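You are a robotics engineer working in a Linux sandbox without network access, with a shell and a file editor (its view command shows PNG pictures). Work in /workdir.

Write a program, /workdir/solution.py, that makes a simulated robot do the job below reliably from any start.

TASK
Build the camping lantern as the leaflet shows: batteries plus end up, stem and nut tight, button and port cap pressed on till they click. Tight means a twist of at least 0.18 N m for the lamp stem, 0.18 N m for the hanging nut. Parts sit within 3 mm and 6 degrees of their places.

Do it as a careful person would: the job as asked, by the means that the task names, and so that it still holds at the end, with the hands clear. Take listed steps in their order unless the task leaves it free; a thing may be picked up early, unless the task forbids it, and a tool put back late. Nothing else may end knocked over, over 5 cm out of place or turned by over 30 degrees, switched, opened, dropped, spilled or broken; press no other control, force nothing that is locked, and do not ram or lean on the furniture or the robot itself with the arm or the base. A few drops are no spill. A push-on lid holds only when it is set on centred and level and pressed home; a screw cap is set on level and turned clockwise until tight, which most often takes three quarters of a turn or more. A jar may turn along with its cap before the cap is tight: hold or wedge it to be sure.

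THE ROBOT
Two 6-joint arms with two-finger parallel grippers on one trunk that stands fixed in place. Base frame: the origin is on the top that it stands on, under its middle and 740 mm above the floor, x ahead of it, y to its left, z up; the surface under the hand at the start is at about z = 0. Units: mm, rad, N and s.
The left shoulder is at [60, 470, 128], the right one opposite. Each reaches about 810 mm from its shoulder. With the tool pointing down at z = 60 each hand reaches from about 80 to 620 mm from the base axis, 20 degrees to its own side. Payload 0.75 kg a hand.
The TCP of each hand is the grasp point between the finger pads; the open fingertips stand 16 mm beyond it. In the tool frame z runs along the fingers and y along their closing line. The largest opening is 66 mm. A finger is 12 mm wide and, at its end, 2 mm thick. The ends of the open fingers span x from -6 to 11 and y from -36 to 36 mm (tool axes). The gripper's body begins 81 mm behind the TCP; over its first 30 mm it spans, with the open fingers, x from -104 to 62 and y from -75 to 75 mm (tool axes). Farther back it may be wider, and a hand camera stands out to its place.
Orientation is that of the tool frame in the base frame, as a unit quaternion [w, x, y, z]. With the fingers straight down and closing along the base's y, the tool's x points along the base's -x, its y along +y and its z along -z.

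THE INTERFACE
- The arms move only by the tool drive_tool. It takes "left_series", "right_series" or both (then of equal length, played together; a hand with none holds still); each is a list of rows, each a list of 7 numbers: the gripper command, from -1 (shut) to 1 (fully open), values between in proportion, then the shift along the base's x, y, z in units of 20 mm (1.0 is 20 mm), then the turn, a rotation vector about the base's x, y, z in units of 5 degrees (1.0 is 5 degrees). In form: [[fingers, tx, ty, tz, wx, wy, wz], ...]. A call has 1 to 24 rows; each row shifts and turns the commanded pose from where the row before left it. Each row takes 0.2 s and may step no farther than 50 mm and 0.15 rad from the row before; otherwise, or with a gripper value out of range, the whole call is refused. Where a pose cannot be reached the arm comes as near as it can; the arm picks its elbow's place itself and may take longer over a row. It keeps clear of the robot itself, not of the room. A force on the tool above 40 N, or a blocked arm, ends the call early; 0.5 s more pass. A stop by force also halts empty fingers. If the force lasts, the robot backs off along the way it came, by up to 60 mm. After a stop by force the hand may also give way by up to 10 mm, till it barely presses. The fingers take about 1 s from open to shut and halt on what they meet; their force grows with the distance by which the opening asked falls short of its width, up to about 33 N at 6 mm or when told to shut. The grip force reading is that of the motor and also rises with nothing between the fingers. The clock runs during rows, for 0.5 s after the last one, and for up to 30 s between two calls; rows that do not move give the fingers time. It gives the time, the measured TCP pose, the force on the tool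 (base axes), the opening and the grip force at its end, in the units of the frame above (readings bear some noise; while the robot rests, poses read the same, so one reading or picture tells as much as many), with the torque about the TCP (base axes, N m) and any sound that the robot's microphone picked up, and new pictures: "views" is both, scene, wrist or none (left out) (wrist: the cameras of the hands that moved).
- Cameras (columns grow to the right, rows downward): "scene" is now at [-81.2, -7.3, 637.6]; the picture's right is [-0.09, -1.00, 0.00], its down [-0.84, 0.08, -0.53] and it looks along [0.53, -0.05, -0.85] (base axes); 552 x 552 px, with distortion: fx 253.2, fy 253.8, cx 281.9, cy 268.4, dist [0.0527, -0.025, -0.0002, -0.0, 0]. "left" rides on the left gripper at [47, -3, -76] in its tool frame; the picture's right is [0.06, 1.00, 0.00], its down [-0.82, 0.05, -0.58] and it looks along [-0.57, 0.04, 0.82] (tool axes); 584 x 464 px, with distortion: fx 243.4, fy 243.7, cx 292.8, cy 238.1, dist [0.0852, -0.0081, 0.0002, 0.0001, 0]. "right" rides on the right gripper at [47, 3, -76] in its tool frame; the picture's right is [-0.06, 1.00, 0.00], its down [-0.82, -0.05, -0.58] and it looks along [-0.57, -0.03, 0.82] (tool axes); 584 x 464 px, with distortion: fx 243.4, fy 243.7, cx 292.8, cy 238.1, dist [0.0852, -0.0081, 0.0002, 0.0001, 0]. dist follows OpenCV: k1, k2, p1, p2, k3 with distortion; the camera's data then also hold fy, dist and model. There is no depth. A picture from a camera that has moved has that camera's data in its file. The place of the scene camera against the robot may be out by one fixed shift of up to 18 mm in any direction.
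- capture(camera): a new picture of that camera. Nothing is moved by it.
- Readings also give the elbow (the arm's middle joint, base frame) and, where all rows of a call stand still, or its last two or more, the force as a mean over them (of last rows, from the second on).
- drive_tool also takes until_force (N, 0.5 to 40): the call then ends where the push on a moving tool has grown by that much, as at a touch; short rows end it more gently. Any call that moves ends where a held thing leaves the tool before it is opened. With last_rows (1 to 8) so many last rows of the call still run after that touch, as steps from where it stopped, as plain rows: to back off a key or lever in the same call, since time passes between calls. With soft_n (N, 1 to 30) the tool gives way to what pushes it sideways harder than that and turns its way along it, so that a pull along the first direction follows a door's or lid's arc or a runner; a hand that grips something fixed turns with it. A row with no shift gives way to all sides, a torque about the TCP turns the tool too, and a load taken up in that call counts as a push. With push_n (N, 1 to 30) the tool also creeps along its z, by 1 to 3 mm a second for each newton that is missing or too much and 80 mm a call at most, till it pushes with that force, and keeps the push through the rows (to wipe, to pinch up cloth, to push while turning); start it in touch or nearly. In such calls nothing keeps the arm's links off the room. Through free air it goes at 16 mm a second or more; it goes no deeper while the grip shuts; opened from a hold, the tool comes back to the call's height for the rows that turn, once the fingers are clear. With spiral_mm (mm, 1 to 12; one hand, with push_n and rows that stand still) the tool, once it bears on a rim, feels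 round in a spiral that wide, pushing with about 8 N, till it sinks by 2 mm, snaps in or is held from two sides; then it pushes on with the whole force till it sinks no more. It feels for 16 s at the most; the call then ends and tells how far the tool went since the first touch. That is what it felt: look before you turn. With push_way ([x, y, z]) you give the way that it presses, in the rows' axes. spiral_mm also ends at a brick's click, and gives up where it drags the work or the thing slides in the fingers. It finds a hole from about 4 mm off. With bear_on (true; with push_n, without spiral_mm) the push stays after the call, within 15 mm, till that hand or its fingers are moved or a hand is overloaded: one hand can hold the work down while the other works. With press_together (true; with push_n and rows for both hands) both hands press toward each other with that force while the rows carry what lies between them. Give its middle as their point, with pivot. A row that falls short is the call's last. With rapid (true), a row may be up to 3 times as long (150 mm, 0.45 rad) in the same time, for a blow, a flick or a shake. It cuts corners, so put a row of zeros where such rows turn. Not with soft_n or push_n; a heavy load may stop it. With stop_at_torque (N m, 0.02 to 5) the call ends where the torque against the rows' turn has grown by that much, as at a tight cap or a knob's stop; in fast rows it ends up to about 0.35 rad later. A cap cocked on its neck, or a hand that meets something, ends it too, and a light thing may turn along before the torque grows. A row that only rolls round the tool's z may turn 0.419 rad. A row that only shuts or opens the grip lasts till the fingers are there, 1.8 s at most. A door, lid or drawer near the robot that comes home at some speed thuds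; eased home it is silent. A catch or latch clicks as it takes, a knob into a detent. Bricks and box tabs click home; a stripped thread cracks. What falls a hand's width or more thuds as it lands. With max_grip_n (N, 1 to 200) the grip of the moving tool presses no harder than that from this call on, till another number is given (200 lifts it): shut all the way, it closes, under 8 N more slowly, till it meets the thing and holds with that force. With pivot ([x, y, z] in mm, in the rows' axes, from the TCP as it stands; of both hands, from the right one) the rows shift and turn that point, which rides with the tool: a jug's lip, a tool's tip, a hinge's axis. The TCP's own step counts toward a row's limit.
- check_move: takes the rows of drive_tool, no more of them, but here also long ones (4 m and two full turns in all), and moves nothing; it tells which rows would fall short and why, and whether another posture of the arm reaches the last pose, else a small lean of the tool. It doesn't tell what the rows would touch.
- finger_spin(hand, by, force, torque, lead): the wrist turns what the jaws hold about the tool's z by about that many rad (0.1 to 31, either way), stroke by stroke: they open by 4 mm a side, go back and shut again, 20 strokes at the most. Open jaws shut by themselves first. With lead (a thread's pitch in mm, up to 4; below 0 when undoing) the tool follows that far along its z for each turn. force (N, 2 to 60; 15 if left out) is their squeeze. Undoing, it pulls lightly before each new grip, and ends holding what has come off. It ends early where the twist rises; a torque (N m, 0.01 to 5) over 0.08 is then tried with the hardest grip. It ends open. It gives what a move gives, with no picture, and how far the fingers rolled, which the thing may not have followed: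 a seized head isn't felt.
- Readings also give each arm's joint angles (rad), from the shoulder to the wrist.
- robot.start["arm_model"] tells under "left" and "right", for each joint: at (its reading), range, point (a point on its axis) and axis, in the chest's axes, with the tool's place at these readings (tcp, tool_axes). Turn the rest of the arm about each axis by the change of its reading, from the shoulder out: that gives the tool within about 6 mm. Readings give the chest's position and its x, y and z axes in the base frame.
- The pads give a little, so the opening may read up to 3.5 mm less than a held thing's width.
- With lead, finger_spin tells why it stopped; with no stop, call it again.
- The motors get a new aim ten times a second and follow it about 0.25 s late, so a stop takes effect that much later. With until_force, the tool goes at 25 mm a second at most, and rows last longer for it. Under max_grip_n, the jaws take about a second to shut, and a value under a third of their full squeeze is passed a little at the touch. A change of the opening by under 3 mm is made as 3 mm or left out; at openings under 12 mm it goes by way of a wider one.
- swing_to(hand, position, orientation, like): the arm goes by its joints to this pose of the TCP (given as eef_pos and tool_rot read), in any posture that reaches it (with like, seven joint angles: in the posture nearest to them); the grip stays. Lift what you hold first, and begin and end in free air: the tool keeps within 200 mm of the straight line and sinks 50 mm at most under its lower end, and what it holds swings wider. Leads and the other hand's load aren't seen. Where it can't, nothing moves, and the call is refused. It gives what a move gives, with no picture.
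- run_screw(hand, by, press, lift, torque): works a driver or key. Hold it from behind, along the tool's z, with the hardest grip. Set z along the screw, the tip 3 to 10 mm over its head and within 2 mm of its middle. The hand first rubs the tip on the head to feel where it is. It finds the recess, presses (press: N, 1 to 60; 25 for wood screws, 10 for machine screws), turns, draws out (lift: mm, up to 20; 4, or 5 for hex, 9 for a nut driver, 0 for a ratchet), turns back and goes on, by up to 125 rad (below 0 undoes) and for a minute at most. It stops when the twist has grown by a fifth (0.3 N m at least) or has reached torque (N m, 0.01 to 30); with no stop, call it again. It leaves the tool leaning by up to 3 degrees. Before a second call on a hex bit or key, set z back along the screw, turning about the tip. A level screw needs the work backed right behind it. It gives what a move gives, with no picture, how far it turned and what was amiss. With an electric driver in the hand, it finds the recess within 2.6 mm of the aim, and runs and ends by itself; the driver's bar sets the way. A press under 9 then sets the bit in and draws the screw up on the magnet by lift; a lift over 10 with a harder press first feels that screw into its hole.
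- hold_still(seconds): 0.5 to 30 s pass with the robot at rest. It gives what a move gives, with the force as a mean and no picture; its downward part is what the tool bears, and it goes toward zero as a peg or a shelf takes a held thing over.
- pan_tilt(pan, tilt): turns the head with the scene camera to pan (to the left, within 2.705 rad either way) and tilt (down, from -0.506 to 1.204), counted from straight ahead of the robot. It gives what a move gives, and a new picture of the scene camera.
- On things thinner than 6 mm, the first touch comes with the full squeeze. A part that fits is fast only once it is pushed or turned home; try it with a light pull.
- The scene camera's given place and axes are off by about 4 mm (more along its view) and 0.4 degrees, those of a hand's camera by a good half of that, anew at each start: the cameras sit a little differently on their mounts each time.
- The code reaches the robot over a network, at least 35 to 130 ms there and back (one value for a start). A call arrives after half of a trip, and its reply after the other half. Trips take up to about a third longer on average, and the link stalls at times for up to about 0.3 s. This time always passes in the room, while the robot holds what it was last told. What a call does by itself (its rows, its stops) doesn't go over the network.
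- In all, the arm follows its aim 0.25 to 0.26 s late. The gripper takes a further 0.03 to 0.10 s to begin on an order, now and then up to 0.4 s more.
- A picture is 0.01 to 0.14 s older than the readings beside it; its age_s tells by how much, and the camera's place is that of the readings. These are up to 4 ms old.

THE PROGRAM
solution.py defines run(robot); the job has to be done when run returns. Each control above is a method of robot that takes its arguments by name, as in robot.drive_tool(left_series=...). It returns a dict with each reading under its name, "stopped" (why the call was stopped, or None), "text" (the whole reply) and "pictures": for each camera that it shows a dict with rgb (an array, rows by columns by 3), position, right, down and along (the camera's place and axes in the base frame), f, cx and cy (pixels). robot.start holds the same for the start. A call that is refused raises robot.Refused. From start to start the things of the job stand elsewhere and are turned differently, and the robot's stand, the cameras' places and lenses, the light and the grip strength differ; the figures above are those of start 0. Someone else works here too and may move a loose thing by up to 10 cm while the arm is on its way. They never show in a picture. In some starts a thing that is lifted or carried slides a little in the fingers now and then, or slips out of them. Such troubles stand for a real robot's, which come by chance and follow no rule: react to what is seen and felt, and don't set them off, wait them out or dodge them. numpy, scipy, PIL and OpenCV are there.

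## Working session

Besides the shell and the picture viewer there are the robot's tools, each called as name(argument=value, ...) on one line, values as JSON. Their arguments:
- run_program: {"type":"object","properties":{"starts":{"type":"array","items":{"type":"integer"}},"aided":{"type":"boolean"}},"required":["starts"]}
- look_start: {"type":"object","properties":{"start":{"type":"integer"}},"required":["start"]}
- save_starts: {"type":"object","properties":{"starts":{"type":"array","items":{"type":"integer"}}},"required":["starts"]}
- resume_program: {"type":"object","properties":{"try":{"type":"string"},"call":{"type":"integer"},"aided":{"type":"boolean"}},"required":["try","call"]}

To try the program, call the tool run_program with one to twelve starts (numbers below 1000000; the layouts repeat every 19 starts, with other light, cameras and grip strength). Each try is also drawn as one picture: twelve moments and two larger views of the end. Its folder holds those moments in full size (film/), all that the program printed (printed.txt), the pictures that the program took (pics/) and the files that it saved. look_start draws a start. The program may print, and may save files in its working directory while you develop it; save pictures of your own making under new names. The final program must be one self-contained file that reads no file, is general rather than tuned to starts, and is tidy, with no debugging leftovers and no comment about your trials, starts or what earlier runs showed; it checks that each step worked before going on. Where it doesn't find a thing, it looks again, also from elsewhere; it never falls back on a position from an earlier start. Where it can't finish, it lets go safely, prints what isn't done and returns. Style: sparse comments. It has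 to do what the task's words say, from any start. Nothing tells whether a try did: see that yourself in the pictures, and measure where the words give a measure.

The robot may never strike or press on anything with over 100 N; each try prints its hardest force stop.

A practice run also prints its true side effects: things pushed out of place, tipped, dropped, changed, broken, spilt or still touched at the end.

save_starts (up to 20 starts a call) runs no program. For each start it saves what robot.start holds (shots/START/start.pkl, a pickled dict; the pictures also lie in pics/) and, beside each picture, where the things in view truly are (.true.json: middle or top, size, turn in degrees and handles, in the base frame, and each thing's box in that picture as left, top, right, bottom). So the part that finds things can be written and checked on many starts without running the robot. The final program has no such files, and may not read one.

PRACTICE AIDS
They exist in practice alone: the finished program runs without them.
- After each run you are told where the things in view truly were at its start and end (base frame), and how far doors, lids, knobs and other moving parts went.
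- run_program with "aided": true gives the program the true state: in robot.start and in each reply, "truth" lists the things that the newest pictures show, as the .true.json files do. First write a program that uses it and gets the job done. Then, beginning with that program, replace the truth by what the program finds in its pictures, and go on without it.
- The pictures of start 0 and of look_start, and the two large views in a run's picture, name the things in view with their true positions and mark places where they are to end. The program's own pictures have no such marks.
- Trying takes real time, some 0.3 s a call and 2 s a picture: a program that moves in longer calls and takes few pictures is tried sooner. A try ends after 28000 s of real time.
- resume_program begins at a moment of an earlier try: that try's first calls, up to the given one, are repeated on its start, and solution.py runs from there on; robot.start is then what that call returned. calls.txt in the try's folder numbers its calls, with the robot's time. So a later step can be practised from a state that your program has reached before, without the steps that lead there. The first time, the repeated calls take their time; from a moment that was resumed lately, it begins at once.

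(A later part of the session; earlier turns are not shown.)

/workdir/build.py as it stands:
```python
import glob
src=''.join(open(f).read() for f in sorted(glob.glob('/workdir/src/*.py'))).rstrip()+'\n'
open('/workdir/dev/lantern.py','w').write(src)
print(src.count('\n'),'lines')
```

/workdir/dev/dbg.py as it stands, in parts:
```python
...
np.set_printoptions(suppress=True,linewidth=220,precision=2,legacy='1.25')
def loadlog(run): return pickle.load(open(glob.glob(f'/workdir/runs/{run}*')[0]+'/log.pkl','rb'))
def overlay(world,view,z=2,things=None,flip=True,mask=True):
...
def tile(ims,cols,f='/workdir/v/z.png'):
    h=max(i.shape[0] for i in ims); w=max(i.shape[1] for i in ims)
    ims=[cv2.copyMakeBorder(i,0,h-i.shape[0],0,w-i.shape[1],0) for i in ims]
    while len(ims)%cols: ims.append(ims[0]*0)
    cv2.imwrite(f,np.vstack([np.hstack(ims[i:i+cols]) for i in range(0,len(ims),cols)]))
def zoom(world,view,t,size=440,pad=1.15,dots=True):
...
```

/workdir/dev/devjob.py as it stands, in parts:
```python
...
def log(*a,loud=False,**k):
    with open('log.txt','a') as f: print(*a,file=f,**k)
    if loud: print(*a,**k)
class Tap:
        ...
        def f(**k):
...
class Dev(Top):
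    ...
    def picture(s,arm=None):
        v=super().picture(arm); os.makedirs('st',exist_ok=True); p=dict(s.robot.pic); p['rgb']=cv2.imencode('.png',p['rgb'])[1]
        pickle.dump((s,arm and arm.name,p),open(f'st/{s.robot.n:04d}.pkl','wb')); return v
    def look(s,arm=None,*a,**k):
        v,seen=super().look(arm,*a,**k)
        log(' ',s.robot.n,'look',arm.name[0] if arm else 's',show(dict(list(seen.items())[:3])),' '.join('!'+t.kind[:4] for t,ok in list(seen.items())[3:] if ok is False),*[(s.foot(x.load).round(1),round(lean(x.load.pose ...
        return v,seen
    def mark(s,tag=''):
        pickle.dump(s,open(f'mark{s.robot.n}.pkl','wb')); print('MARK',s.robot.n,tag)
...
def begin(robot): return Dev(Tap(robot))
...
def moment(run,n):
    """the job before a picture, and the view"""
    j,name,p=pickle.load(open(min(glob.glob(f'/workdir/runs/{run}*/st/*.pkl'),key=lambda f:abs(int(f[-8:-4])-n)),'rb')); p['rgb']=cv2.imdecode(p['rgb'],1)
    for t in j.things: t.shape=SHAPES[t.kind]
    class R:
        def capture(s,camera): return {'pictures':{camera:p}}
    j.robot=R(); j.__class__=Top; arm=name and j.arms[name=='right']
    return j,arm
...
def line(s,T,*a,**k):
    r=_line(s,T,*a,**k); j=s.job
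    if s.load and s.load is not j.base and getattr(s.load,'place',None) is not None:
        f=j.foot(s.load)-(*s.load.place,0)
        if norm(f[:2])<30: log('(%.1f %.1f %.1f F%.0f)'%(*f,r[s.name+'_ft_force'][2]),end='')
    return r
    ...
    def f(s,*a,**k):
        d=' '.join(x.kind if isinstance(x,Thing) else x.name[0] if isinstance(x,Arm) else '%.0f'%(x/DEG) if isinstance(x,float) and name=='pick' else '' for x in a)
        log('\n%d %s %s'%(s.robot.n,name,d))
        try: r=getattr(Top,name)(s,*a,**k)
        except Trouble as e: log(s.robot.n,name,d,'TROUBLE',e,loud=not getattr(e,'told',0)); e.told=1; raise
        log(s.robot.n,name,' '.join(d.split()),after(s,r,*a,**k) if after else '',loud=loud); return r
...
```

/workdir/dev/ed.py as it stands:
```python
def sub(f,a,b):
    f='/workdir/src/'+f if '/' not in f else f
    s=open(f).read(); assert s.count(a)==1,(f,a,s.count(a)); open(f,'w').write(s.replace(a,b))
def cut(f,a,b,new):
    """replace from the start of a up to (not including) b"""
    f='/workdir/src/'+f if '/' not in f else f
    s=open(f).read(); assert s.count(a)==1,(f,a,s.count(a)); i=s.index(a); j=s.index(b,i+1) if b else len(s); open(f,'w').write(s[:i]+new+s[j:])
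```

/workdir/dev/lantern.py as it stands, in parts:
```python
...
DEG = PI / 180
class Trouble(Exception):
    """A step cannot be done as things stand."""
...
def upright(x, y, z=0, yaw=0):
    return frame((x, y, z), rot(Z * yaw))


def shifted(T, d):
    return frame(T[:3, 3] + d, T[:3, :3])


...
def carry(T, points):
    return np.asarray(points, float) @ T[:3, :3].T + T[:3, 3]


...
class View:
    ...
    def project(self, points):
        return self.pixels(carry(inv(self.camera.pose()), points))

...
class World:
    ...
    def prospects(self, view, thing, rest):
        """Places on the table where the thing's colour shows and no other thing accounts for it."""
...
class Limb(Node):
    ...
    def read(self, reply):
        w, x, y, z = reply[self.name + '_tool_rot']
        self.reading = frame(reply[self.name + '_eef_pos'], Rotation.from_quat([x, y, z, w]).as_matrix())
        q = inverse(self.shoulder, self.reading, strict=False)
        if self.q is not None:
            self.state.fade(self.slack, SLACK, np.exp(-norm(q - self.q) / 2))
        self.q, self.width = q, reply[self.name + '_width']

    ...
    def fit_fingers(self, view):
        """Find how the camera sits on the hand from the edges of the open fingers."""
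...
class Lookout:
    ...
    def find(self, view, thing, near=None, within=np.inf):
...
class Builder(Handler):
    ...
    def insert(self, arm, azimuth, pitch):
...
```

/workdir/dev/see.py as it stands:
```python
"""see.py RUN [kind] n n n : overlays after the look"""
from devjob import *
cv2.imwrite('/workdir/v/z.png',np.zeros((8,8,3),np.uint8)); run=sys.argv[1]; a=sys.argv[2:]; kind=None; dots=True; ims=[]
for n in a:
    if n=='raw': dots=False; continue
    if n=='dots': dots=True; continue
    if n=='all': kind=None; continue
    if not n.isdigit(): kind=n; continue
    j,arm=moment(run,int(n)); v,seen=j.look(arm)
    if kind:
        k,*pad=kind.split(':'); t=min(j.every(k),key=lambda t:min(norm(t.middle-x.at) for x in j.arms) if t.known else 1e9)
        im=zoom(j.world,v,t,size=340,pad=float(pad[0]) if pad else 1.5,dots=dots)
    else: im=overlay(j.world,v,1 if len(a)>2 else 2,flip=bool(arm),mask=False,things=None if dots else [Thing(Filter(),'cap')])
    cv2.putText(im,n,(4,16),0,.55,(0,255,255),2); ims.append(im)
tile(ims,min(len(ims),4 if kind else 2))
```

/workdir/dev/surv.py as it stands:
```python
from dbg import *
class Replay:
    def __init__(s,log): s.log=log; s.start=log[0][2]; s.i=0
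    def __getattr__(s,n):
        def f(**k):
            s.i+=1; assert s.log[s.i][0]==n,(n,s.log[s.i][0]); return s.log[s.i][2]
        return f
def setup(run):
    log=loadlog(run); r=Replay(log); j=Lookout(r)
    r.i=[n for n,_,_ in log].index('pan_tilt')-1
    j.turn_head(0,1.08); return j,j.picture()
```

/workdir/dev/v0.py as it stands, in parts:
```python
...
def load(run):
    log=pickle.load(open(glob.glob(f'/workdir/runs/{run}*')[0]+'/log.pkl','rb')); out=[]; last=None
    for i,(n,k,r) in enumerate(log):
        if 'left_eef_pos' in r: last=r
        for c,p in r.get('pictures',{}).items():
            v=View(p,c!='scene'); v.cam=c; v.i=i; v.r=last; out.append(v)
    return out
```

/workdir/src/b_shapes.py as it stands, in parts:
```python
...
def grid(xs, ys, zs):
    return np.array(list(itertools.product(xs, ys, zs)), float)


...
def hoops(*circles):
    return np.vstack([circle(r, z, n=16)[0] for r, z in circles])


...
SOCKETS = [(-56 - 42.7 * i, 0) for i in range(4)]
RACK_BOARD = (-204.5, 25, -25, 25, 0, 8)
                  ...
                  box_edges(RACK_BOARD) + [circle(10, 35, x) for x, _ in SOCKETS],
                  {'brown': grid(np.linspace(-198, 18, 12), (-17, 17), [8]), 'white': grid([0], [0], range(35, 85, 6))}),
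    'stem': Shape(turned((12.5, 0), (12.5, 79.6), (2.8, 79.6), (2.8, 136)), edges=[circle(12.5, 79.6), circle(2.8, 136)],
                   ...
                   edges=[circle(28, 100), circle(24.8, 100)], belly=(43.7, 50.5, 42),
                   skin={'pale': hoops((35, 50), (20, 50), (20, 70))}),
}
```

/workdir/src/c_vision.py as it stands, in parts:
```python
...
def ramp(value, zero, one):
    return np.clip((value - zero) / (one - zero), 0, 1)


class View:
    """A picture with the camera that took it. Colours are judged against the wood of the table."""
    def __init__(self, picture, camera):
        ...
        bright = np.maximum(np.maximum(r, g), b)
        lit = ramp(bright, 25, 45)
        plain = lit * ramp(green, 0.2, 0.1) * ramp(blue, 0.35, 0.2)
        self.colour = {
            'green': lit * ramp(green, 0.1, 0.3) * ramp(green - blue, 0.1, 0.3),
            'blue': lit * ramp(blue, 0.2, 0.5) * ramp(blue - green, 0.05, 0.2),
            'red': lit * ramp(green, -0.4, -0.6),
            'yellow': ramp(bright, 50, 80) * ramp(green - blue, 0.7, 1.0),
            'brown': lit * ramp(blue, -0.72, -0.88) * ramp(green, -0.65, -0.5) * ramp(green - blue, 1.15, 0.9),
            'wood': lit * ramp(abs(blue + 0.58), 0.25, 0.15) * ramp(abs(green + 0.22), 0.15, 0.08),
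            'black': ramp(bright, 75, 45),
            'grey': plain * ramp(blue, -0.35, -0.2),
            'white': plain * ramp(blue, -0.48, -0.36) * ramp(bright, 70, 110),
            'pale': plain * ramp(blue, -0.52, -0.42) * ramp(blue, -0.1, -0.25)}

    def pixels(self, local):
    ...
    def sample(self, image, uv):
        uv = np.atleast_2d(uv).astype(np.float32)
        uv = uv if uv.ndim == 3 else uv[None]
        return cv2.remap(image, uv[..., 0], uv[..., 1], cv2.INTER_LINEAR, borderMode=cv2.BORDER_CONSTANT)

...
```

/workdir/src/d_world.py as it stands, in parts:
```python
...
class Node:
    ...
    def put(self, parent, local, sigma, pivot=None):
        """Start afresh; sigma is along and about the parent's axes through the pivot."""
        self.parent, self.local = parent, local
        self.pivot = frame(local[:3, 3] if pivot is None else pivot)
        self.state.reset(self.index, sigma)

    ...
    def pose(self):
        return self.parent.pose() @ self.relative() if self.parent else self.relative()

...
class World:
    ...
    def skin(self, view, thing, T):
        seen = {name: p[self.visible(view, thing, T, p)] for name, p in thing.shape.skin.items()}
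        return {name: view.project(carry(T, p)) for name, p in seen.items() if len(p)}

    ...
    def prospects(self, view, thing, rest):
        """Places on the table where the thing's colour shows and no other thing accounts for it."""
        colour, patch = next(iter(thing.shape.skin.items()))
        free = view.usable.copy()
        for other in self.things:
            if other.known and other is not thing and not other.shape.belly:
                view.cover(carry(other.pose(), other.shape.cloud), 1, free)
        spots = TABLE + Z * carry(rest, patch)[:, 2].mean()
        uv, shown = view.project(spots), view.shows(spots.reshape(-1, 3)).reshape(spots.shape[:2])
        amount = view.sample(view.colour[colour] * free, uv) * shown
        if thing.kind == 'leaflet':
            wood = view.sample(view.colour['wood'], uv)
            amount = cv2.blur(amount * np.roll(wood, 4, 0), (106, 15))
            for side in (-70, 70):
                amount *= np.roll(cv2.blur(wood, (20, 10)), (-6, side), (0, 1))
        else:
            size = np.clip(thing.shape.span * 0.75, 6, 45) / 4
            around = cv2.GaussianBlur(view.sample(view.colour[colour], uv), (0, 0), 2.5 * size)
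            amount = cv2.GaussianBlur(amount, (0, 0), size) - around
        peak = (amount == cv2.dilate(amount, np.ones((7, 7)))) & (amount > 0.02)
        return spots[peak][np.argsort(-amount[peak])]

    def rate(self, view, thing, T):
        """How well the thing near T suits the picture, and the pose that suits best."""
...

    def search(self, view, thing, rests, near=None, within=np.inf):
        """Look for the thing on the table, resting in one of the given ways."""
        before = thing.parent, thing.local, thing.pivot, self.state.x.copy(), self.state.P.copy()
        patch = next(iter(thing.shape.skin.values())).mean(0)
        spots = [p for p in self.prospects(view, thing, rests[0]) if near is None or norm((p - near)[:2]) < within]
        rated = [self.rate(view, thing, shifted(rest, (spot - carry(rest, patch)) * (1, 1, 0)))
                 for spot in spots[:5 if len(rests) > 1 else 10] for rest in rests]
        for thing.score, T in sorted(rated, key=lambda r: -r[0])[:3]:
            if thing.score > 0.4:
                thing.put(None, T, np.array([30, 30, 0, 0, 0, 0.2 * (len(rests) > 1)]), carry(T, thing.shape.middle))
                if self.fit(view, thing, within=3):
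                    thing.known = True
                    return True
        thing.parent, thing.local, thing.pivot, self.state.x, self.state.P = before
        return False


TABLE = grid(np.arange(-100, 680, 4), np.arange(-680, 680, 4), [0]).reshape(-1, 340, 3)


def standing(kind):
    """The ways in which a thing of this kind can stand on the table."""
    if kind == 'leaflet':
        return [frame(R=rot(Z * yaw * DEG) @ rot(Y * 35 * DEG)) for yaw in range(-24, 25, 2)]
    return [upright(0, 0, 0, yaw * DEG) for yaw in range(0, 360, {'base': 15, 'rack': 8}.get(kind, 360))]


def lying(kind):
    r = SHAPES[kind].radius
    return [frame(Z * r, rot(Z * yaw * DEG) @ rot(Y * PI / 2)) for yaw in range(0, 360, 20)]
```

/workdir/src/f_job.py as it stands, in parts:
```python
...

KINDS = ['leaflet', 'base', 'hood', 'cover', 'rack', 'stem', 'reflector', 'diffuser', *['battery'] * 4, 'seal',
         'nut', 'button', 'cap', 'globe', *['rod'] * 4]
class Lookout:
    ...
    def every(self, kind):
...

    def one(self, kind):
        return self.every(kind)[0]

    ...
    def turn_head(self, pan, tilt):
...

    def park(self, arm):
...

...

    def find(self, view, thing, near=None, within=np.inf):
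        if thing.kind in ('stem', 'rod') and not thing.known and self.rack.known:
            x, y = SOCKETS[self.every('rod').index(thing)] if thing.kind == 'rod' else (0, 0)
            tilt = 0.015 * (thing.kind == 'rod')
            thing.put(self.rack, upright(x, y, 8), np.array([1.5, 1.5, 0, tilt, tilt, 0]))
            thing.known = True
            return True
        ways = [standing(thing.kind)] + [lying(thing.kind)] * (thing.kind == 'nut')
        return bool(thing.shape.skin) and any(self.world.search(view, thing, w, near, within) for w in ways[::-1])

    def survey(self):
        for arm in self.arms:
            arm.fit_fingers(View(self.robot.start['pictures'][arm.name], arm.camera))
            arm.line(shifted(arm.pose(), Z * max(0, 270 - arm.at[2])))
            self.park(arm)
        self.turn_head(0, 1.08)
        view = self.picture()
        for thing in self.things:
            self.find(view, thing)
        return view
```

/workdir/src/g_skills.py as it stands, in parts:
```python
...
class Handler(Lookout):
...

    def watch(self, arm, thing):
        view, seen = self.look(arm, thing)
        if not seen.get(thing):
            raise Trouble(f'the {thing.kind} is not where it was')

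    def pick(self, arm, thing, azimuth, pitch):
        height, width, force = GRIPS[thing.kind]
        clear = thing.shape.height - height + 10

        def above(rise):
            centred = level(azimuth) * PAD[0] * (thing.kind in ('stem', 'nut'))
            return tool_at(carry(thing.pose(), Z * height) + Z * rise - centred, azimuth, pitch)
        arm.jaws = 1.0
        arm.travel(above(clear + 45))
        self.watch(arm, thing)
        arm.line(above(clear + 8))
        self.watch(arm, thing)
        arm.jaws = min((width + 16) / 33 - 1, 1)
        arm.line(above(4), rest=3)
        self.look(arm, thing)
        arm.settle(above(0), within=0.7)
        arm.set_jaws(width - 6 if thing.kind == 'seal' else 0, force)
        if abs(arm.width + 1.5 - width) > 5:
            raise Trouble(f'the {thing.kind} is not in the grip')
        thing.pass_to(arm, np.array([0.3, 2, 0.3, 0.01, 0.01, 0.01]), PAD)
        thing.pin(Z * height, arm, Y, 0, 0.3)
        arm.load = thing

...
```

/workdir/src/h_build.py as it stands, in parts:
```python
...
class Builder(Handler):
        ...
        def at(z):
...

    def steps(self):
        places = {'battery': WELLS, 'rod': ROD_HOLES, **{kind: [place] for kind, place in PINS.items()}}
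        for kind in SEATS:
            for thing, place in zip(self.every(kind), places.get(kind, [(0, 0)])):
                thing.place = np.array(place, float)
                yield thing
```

run_program(starts=[1])

```text
start 1: the program crashed; ended at 303 s after 199 calls; force stops 0; side effects: none; picture: runs/018_start1/film.png
truly, at the start (base frame, mm): lantern base middle [188.0, -11.0, 50.0], turned -43.0 degrees; large battery middle [328.0, -215.0, 25.0], turned -156.0 degrees; guard rod middle [320.0, 348.0, 88.0], turned -80.0 degrees; large battery middle [122.0, 197.0, 25.0], turned 13.0 degrees; guard rod middle [362.0, 356.0, 88.0], turned -80.0 degrees; large battery middle [290.0, 272.0, 25.0], turned -177.0 degrees; guard rod middle [405.0, 364.0, 88.0], turned -80.0 degrees; large battery middle [348.0, 287.0, 25.0], turned -30.0 degrees; guard rod middle [447.0, 372.0, 88.0], turned -80.0 degrees; battery cover middle [393.0, 185.0, 23.0], turned -19.0 degrees; diffuser tube middle [106.0, 257.0, 37.0], turned 58.0 degrees; globe seal middle [443.0, -160.0, 4.0], turned 2.0 degrees; lantern globe middle [572.0, -185.0, 50.0], turned -9.0 degrees; reflector disc middle [372.0, -8.0, 12.0], turned -151.0 degrees; lantern hood middle [597.0, -352.0, 20.0], turned 158.0 degrees; lamp stem middle [502.0, 382.0, 76.0], turned -80.0 degrees
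truly, at the end (base frame, mm): lantern base middle [188.0, -11.0, 50.0], turned -43.0 degrees; large battery middle [223.0, -17.0, 37.0], turned -69.0 degrees; guard rod middle [320.0, 348.0, 88.0], turned -80.0 degrees; large battery middle [181.0, -17.0, 37.0], turned -29.0 degrees; guard rod middle [362.0, 356.0, 88.0], turned -80.0 degrees; large battery middle [180.0, 24.0, 37.0], turned -152.0 degrees; guard rod middle [405.0, 364.0, 88.0], turned -80.0 degrees; large battery middle [221.0, 25.0, 37.0], turned -111.0 degrees; guard rod middle [447.0, 372.0, 88.0], turned -80.0 degrees; battery cover middle [431.0, 277.0, 23.0], turned -22.0 degrees; diffuser tube middle [106.0, 257.0, 37.0], turned 58.0 degrees; globe seal middle [443.0, -160.0, 4.0], turned 2.0 degrees; lantern globe middle [572.0, -185.0, 50.0], turned -9.0 degrees; reflector disc middle [372.0, -8.0, 12.0], turned -151.0 degrees; lantern hood middle [597.0, -352.0, 20.0], turned 158.0 degrees; lamp stem middle [502.0, 382.0, 76.0], turned -80.0 degrees
36 pick r battery 43 0 w25.0
67 install battery [ 0.7 -0.8 10.7] tilt 0.8
81 pick l battery -33 0 w25.0
109 install battery [-0.1  0.2 10.6] tilt 0.2
119 pick l battery -56 0 w24.8
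149 install battery [-0.4  0.6 11.1] tilt 0.1
165 pick r battery 85 30 w25.0
197 install battery [-0.9 -2.5 13.4] tilt 0.9
199 pick l cover -41 0 TROUBLE the cover is not where it was
Traceback (most recent call last):
  File "solution.py", line 9, in run
    j.install(t)
    ~~~~~~~~~^^^
  File "/workdir/dev/devjob.py", line 73, in f
    try: r=getattr(Top,name)(s,*a,**k)
           ~~~~~~~~~~~~~~~~~^^^^^^^^^^
  File "/workdir/dev/lantern.py", line 1214, in install
    self.pick(arm, thing, take, pitch)
    ~~~~~~~~~^^^^^^^^^^^^^^^^^^^^^^^^^
  File "/workdir/dev/devjob.py", line 73, in f
    try: r=getattr(Top,name)(s,*a,**k)
           ~~~~~~~~~~~~~~~~~^^^^^^^^^^
  File "/workdir/dev/lantern.py", line 1041, in pick
    self.watch(arm, thing)
    ~~~~~~~~~~^^^^^^^^^^^^
  File "/workdir/dev/lantern.py", line 1030, in watch
    raise Trouble(f'the {thing.kind} is not where it was')
lantern.Trouble: the cover is not where it was
```

```bash
cd /workdir/dev; cat > /tmp/lf.py <<'E'
import sys; sys.path.insert(0,'/workdir/dev')
from surv import *
ims=[]
for s in range(10):
    j,v=setup(f'007_start{s}'); tr=json.load(open(f'/workdir/shots/{s}/pics/000_scene.true.json'))['things']
    of=j.world.fit; o=[]
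    def fit(v,t,within):
        r=of(v,t,within)
        if t.kind in('nut','diffuser','cap'): o.append('%s[%.2f %.2f %.2f]%s'%(t.kind[:3],t.score,t.support,t.colour,'' if r else '!'))
        return r
    j.world.fit=fit; bad=[]
    for t in j.things:
        j.find(v,t); key={'diffuser':'tube','reflector':'disc'}.get(t.kind,t.kind); c=[x['centre'] for x in tr if x['name'].endswith(key)]
        if c and t.known and norm(np.array(c)-t.middle,axis=1).min()>22: bad.append(t.kind)
    print(s,*o,'BAD',bad,[t.kind for t in j.things if not t.known])
    for k in ('nut','cap','diffuser'):
        t=j.one(k)
        if not t.known:
            p=j.world.prospects(v,t,(lying if k=='nut' else standing)(k)[0]); print(p[:6,:2].tolist()); t.put(None,upright(*p[0][:2]),np.zeros(6))
        ims.append(zoom(j.world,v,t,size=150,pad=2))
tile(ims,9)
E
python /tmp/lf.py
```

```text
0 dif[0.80 0.83 0.83] nut[0.55 0.74 0.49] cap[0.73 0.92 0.60] BAD ['stem', 'rod', 'rod'] []
1 dif[0.81 0.84 0.85] nut[0.65 0.76 0.71] cap[0.70 0.88 0.59] BAD [] []
2 dif[0.78 0.81 0.82] nut[0.48 0.77 0.31]! nut[0.43 0.79 0.33]! nut[0.42 0.77 0.32]! cap[0.73 0.85 0.66] BAD ['stem', 'rod', 'rod', 'rod'] ['nut']
[[352.0, 660.0], [312.0, 660.0], [216.0, 676.0], [444.0, 652.0], [248.0, -256.0], [496.0, 648.0]]
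3 dif[0.56 0.78 0.92] nut[0.70 0.81 0.77] cap[0.68 0.84 0.63] BAD [] []
4 dif[0.74 0.82 0.82] nut[0.68 0.70 0.77] cap[0.81 0.89 0.76] BAD [] []
5 dif[0.81 0.85 0.88] nut[0.70 0.74 0.77] cap[0.76 0.98 0.56] BAD [] []
6 dif[0.81 0.92 0.86] nut[0.64 0.71 0.72] cap[0.71 0.85 0.67] BAD [] []
7 dif[0.74 0.81 0.79] nut[0.65 0.76 0.64] cap[0.67 0.86 0.61] BAD [] []
8 nut[0.69 0.75 0.74] cap[0.63 0.78 0.76] BAD [] ['diffuser']
[[676.0, 580.0], [676.0, -680.0], [676.0, -564.0], [536.0, -264.0]]
9 dif[0.84 0.85 0.90] nut[0.70 0.78 0.79] cap[0.77 0.86 0.78] BAD ['globe'] []
```

View /workdir/v/z.png

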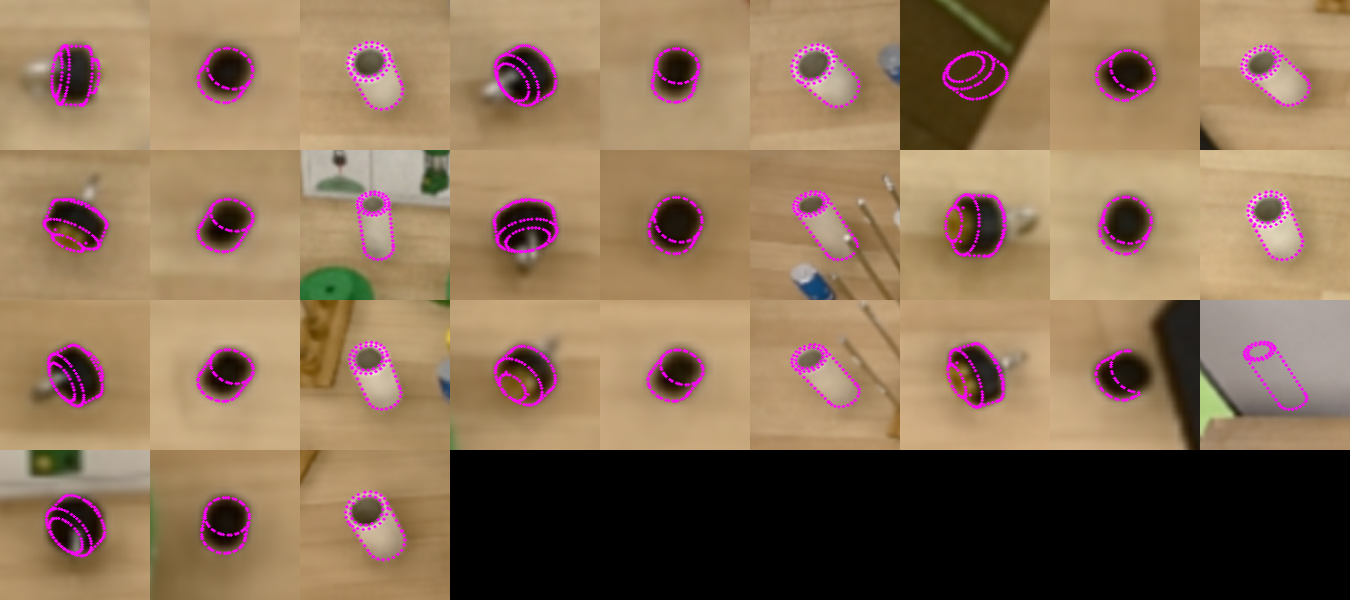

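```bash
cd /workdir/dev; python - <<'E'
from ed import *
sub('c_vision.py',"'black': ramp(bright, 75, 45)","'black': ramp(bright, 100, 60) * ramp(green, 0.3, 0.15)")
cut('d_world.py',"        amount = view.sample(view.colour[colour] * free, uv) * shown","        peak = ",'''        amount, wood = (view.sample(view.colour[name] * free, uv) * shown for name in (colour, 'wood'))
        if thing.kind == 'leaflet':
            amount = cv2.blur(amount * np.roll(wood, 4, 0), (106, 15))
            for side in (-70, 70):
                amount *= np.roll(cv2.blur(wood, (20, 10)), (-6, side), (0, 1))
        else:
            size = np.clip(thing.shape.span * 0.75, 6, 45) / 4
            amount = cv2.GaussianBlur(amount, (0, 0), size) - cv2.GaussianBlur(amount, (0, 0), 2.5 * size)
            table = cv2.convexHull(cv2.findNonZero((cv2.blur(wood, (9, 9)) > 0.5 * wood.max() - 0.01).astype(np.uint8)))
            amount *= cv2.fillConvexPoly(np.zeros_like(amount), table, 1)
''')
sub('d_world.py',"np.arange(-100, 680, 4)","np.arange(-140, 760, 4)")
E
python ../build.py; cat > survall.py <<'E'
from devjob import *
from surv import setup
ims=[]
for d in sorted(sum([glob.glob(f'/workdir/runs/{r}_start*') for r in sys.argv[1:]],[])):
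    s=int(d.split('start')[1])
    if os.path.exists(d+'/log.pkl'): j,v=setup(d.split('/')[-1])
    else: j,_=moment(d.split('/')[-1],0); v=j.picture()
    tr=sum([json.load(open(f))['things'] for f in glob.glob(f'/workdir/shots/{s%19}/pics/*.true.json')],[]); bad=[]
    for t in j.things:
        j.find(v,t); key={'diffuser':'tube','reflector':'disc'}.get(t.kind,t.kind); c=[x['centre'] for x in tr if x['name'].endswith(key)]
        if c and t.known and (e:=norm(np.array(c)-t.middle,axis=1).min())>22:
            bad.append((t.kind,round(e)))
            if t.kind!='rod': ims.append(zoom(j.world,v,t.parent or t,size=300,pad=1.5))
    print(s,'BAD',bad,[t.kind for t in j.things if not t.known],[(t.kind,round(float(t.score),2)) for t in j.things if getattr(t,'score',1)<.6])
if ims: tile(ims,4)
E
python survall.py 007
```

```text
1232 lines
0 BAD [('stem', 173), ('rod', 23), ('rod', 66)] [] [('rack', 0.55), ('nut', 0.59)]
1 BAD [] [] [('globe', 0.54)]
2 BAD [('stem', 24), ('rod', 23), ('rod', 22), ('rod', 22), ('rod', 23)] [] [('rack', 0.53), ('nut', 0.52), ('globe', 0.57)]
3 BAD [] [] [('rack', 0.51), ('diffuser', 0.59), ('globe', 0.6)]
4 BAD [] [] [('rack', 0.51), ('globe', 0.55)]
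5 BAD [] [] [('globe', 0.59)]
6 BAD [] ['rack', 'stem', 'rod', 'rod', 'rod', 'rod'] [('stem', 0.4)]
7 BAD [] [] [('rack', 0.59), ('globe', 0.52)]
8 BAD [] [] [('rack', 0.56), ('diffuser', 0.55), ('globe', 0.5)]
9 BAD [] ['globe'] [('rack', 0.57), ('globe', 0.21)]
```

View /workdir/v/z.png

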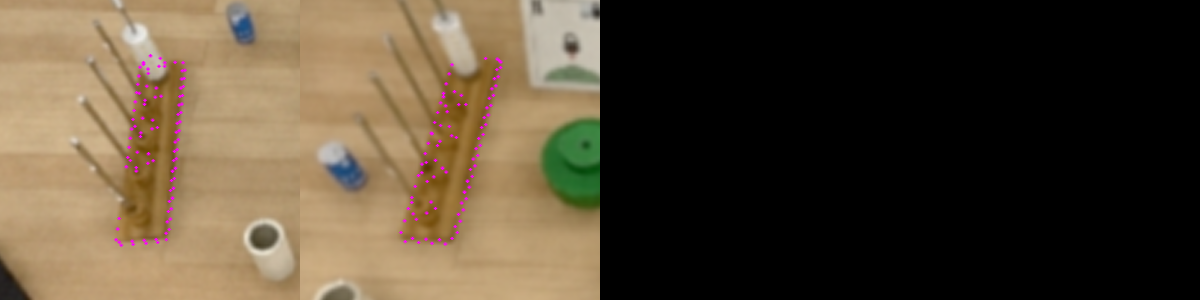

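```bash
cd /workdir/dev; cat > /tmp/lf.py <<'E'
import sys; sys.path.insert(0,'/workdir/dev')
from surv import *
ims=[]
for s in (6,9,8):
    j,v=setup(f'007_start{s}'); tr=json.load(open(f'/workdir/shots/{s}/pics/000_scene.true.json'))['things']
    for key in ('rod','globe'):
        c=np.mean([x['centre'] for x in tr if x['name'].endswith(key)],0); c[2]=30; u,w=v.project(c[None])[0].astype(int); h=50 if key=='rod' else 30
        cr=lambda m:cv2.resize(m[w-h:w+h,u-h:u+h],(220,220),interpolation=cv2.INTER_CUBIC)
        n=np.log(v.rgb*(WOOD/v.camera.wood)+8); bl=n[...,2]-n[...,0]
        ims+=[cr(v.rgb[...,::-1]).clip(0,255).astype(np.uint8),cv2.applyColorMap(cr(((bl+1.2)/1.2*255)).clip(0,255).astype(np.uint8),cv2.COLORMAP_JET),cr(np.dstack([v.colour[k] for k in ('white','pale','brown')])*255).clip(0,255).astype(np.uint8)]
tile(ims,6)
E
python /tmp/lf.py
```

```text
(no output)
```

View /workdir/v/z.png

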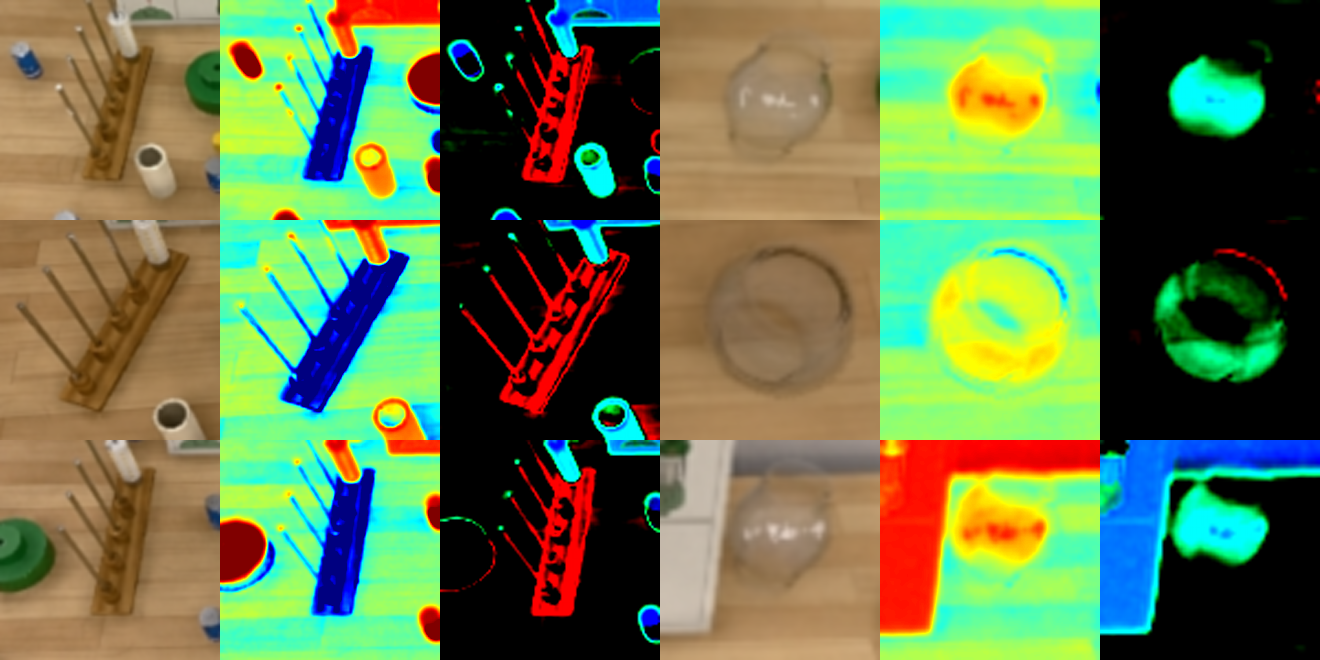

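```bash
cd /workdir/dev; python - <<'E'
from ed import *
sub('c_vision.py'," * ramp(green, -0.65, -0.5) * ramp(green - blue, 1.15, 0.9),"," * ramp(green, -0.75, -0.6),")
sub('c_vision.py',"""            'white': plain * ramp(blue, -0.48, -0.36) * ramp(bright, 70, 110),
            'pale': plain * ramp(blue, -0.52, -0.42) * ramp(blue, -0.1, -0.25)}
""","""            'white': plain * ramp(blue, -0.48, -0.36) * ramp(bright, 70, 110)}
        wood = self.colour['wood'] * ramp(blue, -0.42, -0.52) + 1e-4
        usual = cv2.blur(wood * blue.clip(-0.75, -0.5), (121, 121)) / cv2.blur(wood, (121, 121))
        self.colour['pale'] = plain * ramp(blue - usual, 0.04, 0.12) * ramp(blue, -0.1, -0.25)
""")
sub('b_shapes.py',"hoops((35, 50), (20, 50), (20, 70))","hoops((36, 50), (30, 40), (30, 60))")
sub('b_shapes.py',", 'white': grid([0], [0], range(35, 85, 6))})","})")
cut('d_world.py','    def search(','TABLE = ','''    def search(self, view, thing, rests, near=None, within=np.inf):
        """Look for the thing on the table, resting in one of the given ways."""
        patch = next(iter(thing.shape.skin.values())).mean(0)
        spots = [p for p in self.prospects(view, thing, rests[0]) if near is None or norm((p - near)[:2]) < within]
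        return self.choose(view, thing, [shifted(rest, (spot - carry(rest, patch)) * (1, 1, 0))
                                         for spot in spots[:5 if len(rests) > 1 else 12] for rest in rests],
                           0.2 * (len(rests) > 1))

    def choose(self, view, thing, poses, turn):
        """Put the thing at the best of these poses, if the picture bears it out."""
        before = thing.parent, thing.local, thing.pivot, self.state.x.copy(), self.state.P.copy()
        for thing.score, T in sorted([self.rate(view, thing, T) for T in poses], key=lambda r: -r[0])[:3]:
            if thing.score > 0.4:
                thing.put(None, T, np.array([30, 30, 0, 0, 0, turn]), carry(T, thing.shape.middle))
                if self.fit(view, thing, within=3):
                    thing.known = True
                    return True
        thing.parent, thing.local, thing.pivot, self.state.x, self.state.P = before
        return False


''')
sub('d_world.py',"    return [upright(0, 0, 0, yaw * DEG) for yaw in range(0, 360, {'base': 15, 'rack': 8}.get(kind, 360))]",
"    return [upright(0, 0, RACK_BOARD[5] * (kind == 'stem'), yaw * DEG)\n            for yaw in range(0, 360, {'base': 15, 'rack': 4}.get(kind, 360))]")
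sub('f_job.py',"'cover', 'rack', 'stem', 'reflector', 'diffuser',","'cover', 'reflector', 'diffuser', 'stem', 'rack',")
cut('f_job.py','    def find(',None,'''    def find(self, view, thing, near=None, within=np.inf):
        stem = self.one('stem')
        if thing.kind == 'rod' and self.rack.known:
            thing.put(self.rack, upright(*SOCKETS[self.every('rod').index(thing)], RACK_BOARD[5]),
                      np.array([1.5, 1.5, 0, 0.015, 0.015, 0]))
            thing.known = True
            return True
        if thing is self.rack and stem.known and not stem.parent:
            poses = [shifted(T, stem.at * (1, 1, 0)) for T in standing('rack')]
            if self.world.choose(view, thing, poses, 0.1):
                return True
        ways = [standing(thing.kind)] + [lying(thing.kind)] * (thing.kind == 'nut')
        return bool(thing.shape.skin) and any(self.world.search(view, thing, w, near, within) for w in ways[::-1])

    def follow(self, arm, thing):
        """Make sure that the hand camera sees the thing where it is thought to be."""
        view, seen = self.look(arm, thing)
        if not seen.get(thing):
            was, thing.known = thing.at, False
            if not self.find(view, thing, was, 170) or norm(thing.at - was) > 12:
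                raise Trouble(f'the {thing.kind} is not where it was')

    def survey(self):
        """Clear the arms away and look over the table for whatever is missing."""
        for arm in self.arms:
            self.park(arm)
        for pan, tilt in ((0, 1.08), (0.45, 1.0), (-0.45, 1.0)):
            self.turn_head(pan, tilt)
            view, seen = self.look()
            for thing in self.things:
                if not thing.known:
                    self.find(view, thing)
            if all(thing.known for thing in self.things):
                break

    def wake(self):
        for arm in self.arms:
            arm.fit_fingers(View(self.robot.start['pictures'][arm.name], arm.camera))
            arm.line(shifted(arm.pose(), Z * max(0, 270 - arm.at[2])))
        self.survey()


''')
cut('g_skills.py','    def watch(','    def pick(','')
s=open('/workdir/src/g_skills.py').read().replace('self.watch(','self.follow('); open('/workdir/src/g_skills.py','w').write(s)
sub('h_build.py','''    def steps(self):''','''    def insist(self, step, *arguments):
        for attempt in range(4, -1, -1):
            try:
                return step(*arguments)
            except Trouble:
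                if not attempt or any(arm.load for arm in self.arms):
                    raise
                if not all(thing.known for thing in self.things):
                    self.survey()

    def steps(self):''')
E
python ../build.py; python survall.py 007; cd ..;  cat > solution.py <<'E'
import sys; sys.path.insert(0,'/workdir/dev')
from devjob import *
def main(j):
    j.wake()
    for a in j.arms: j.insist(j.calibrate,a); j.park(a)
    for t in j.steps():
        if t.kind in ('button','cap'): continue
        if t.kind=='nut': break
        j.insist(j.install,t)
def run(robot): guarded(main,robot)
E
cat >> dev/devjob.py <<'E'
def guarded(main,robot):
    import traceback
    j=begin(robot)
    try: main(j)
    except Exception as e:
        log(traceback.format_exc()); print('FAILED',j.robot.n,repr(e),[(f.name,f.lineno) for f in traceback.extract_tb(e.__traceback__) if 'lantern' in f.filename][-4:])
    j.mark()
E
```

```text
1264 lines
0 BAD [] [] [('nut', 0.59)]
1 BAD [] ['stem'] [('stem', 0.31), ('globe', 0.56)]
2 BAD [('stem', 24)] [] [('nut', 0.51)]
3 BAD [] [] [('diffuser', 0.59), ('globe', 0.59)]
4 BAD [] [] []
5 BAD [('rod', 47)] ['stem'] [('stem', 0.29)]
6 BAD [] [] []
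7 BAD [] [] [('globe', 0.55)]
8 BAD [] [] [('diffuser', 0.55), ('globe', 0.51)]
9 BAD [] [] []
```

run_program(starts=[1])

```text
start 1: the program ran to its end; ended at 481 s after 321 calls; force stops 14, the hardest at 58 N; side effects: none; picture: runs/019_start1/film.png
truly, at the start (base frame, mm): lantern base middle [188.0, -11.0, 50.0], turned -43.0 degrees; large battery middle [328.0, -215.0, 25.0], turned -156.0 degrees; guard rod middle [320.0, 348.0, 88.0], turned -80.0 degrees; large battery middle [122.0, 197.0, 25.0], turned 13.0 degrees; guard rod middle [362.0, 356.0, 88.0], turned -80.0 degrees; large battery middle [290.0, 272.0, 25.0], turned -177.0 degrees; guard rod middle [405.0, 364.0, 88.0], turned -80.0 degrees; large battery middle [348.0, 287.0, 25.0], turned -30.0 degrees; guard rod middle [447.0, 372.0, 88.0], turned -80.0 degrees; battery cover middle [393.0, 185.0, 23.0], turned -19.0 degrees; diffuser tube middle [106.0, 257.0, 37.0], turned 58.0 degrees; globe seal middle [443.0, -160.0, 4.0], turned 2.0 degrees; lantern globe middle [572.0, -185.0, 50.0], turned -9.0 degrees; reflector disc middle [372.0, -8.0, 12.0], turned -151.0 degrees; lantern hood middle [597.0, -352.0, 20.0], turned 158.0 degrees; lamp stem middle [502.0, 382.0, 76.0], turned -80.0 degrees
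truly, at the end (base frame, mm): lantern base middle [188.0, -11.0, 50.0], turned -43.0 degrees; guard rod middle [328.0, 348.0, 88.0], turned -87.0 degrees; guard rod middle [368.0, 351.0, 88.0], turned -79.0 degrees; guard rod middle [410.0, 359.0, 88.0], turned -79.0 degrees; guard rod middle [452.0, 368.0, 88.0], turned -79.0 degrees; battery cover middle [201.0, 4.0, 65.0], turned -52.0 degrees; diffuser tube middle [106.0, 257.0, 37.0], turned 58.0 degrees; globe seal middle [443.0, -160.0, 4.0], turned 2.0 degrees; lantern globe middle [572.0, -185.0, 50.0], turned -9.0 degrees; reflector disc middle [372.0, -8.0, 12.0], turned -151.0 degrees; lantern hood middle [597.0, -352.0, 20.0], turned 158.0 degrees; lamp stem middle [506.0, 382.0, 76.0], turned -79.0 degrees; hanging nut middle [274.0, -286.0, 17.0], turned 120.0 degrees; dimmer button middle [460.0, 47.0, 9.0], turned -135.0 degrees; port cap middle [384.0, -98.0, 8.0], turned 172.0 degrees; rod holder middle [418.0, 365.0, 18.0], turned -79.0 degrees
p); the commanded pose is now the measured one
  109 drive_tool stopped: stopped in row 5 (left hand): the force on the tool passed its limit at 53 N (the readings are from after the stop); the commanded pose is now the measured one stopped in row 5 (left hand): the force on the tool passed its limit at 53 N (the readings are from after the stop); the commanded pose is now the measured one
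  110 drive_tool stopped: stopped in row 5 (left hand): the force on the tool passed its limit at 48 N (the readings are from after the stop); the commanded pose is now the measured one stopped in row 5 (left hand): the force on the tool passed its limit at 48 N (the readings are from after the stop); the commanded pose is now the measured one
  111 drive_tool stopped: stopped in row 5 (left hand): the force on the tool passed its limit at 44 N (the readings are from after the stop); the commanded pose is now the measured one stopped in row 5 (left hand): the force on the tool passed its limit at 44 N (the readings are from after the stop); the commanded pose is now the measured one
  112 drive_tool stopped: stopped in row 5 (left hand): the force on the tool passed its limit at 51 N (the readings are from after the stop); the commanded pose is now the measured one stopped in row 5 (left hand): the force on the tool passed its limit at 51 N (the readings are from after the stop); the commanded pose is now the measured one
  113 drive_tool stopped: stopped in row 5 (left hand): the force on the tool passed its limit at 42 N (the readings are from after the stop); the commanded pose is now the measured one stopped in row 5 (left hand): the force on the tool passed its limit at 42 N (the readings are from after the stop); the commanded pose is now the measured one
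114 pick l battery 12 20 TROUBLE the battery is not in the grip
131 pick l battery 12 20 w25.0
160 install battery [ 0.7  0.4 11.9] tilt 0.4
168 pick l battery -41 0 w25.0
196 install battery [ 1.   0.2 11.3] tilt 0.4
210 pick r battery 85 40 w24.8
241 install battery [ 0.6  0.8 11.8] tilt 0.9
254 pick l cover -41 0 w48.8
287 install cover [-0.3  0.8 41.9] tilt 0.1
287 install stem TROUBLE no way to grip the stem
297 install stem TROUBLE no way to grip the stem
305 install stem TROUBLE no way to grip the stem
313 install stem TROUBLE no way to grip the stem
321 install stem TROUBLE no way to grip the stem
FAILED 321 Trouble('no way to grip the stem') [('insist', 1252), ('install', 1233), ('plan', 1163)]
MARK 321
```

```bash
cd /workdir/dev; cut -c1-130 ../runs/019*/printed.txt | head -14; grep -A12 "^[0-9]* pick l battery 12 20 *$" ../runs/019*/log.txt | head -14 | cut -c1-200; python see.py 019 all 7 99 101 103
```

```text
33 pick r battery 43 0 TROUBLE the battery is not where it was
49 pick r battery 41 0 w24.8
78 install battery [ 0.9 -1.8 10.7] tilt 1.9
  84 drive_tool stopped: stopped in row 3 (left hand): the force on the tool passed its limit at 45 N (the readings are from after
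  86 drive_tool stopped: stopped in row 5 (left hand): the force on the tool passed its limit at 49 N (the readings are from after
  87 drive_tool stopped: stopped in row 5 (left hand): the force on the tool passed its limit at 46 N (the readings are from after
  88 drive_tool stopped: stopped in row 5 (left hand): the force on the tool passed its limit at 42 N (the readings are from after
  89 drive_tool stopped: stopped in row 5 (left hand): the force on the tool passed its limit at 40 N (the readings are from after
  90 drive_tool stopped: stopped in row 5 (left hand): the force on the tool passed its limit at 40 N (the readings are from after
  91 drive_tool stopped: stopped in row 5 (left hand): the force on the tool passed its limit at 40 N (the readings are from after
92 pick l battery 12 20 TROUBLE the battery is not in the grip
  106 drive_tool stopped: stopped in row 2 (left hand): the force on the tool passed its limit at 52 N (the readings are from afte
  108 drive_tool stopped: stopped in row 5 (left hand): the force on the tool passed its limit at 58 N (the readings are from afte
  109 drive_tool stopped: stopped in row 5 (left hand): the force on the tool passed its limit at 53 N (the readings are from afte
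78 pick l battery 12 20
  81 look l batt:0.82,6 leaf:0.88,3 !rod !rod
  83 look l batt:0.78,1 leaf:0.91,1 !rack !rod
  84 drive_tool stopped: stopped in row 3 (left hand): the force on the tool passed its limit at 45 N (the readings are from after the stop); the commanded pose is now the measured one stopped in row 
  85 look l batt:0.77,1 leaf:0.91,0 !rack !rod
  86 drive_tool stopped: stopped in row 5 (left hand): the force on the tool passed its limit at 49 N (the readings are from after the stop); the commanded pose is now the measured one stopped in row 
  87 drive_tool stopped: stopped in row 5 (left hand): the force on the tool passed its limit at 46 N (the readings are from after the stop); the commanded pose is now the measured one stopped in row 
  88 drive_tool stopped: stopped in row 5 (left hand): the force on the tool passed its limit at 42 N (the readings are from after the stop); the commanded pose is now the measured one stopped in row 
  89 drive_tool stopped: stopped in row 5 (left hand): the force on the tool passed its limit at 40 N (the readings are from after the stop); the commanded pose is now the measured one stopped in row 
  90 drive_tool stopped: stopped in row 5 (left hand): the force on the tool passed its limit at 40 N (the readings are from after the stop); the commanded pose is now the measured one stopped in row 
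  91 drive_tool stopped: stopped in row 5 (left hand): the force on the tool passed its limit at 40 N (the readings are from after the stop); the commanded pose is now the measured one stopped in row 
92 pick l battery 12 20 TROUBLE the battery is not in the grip
92 install battery TROUBLE the battery is not in the grip
--
```

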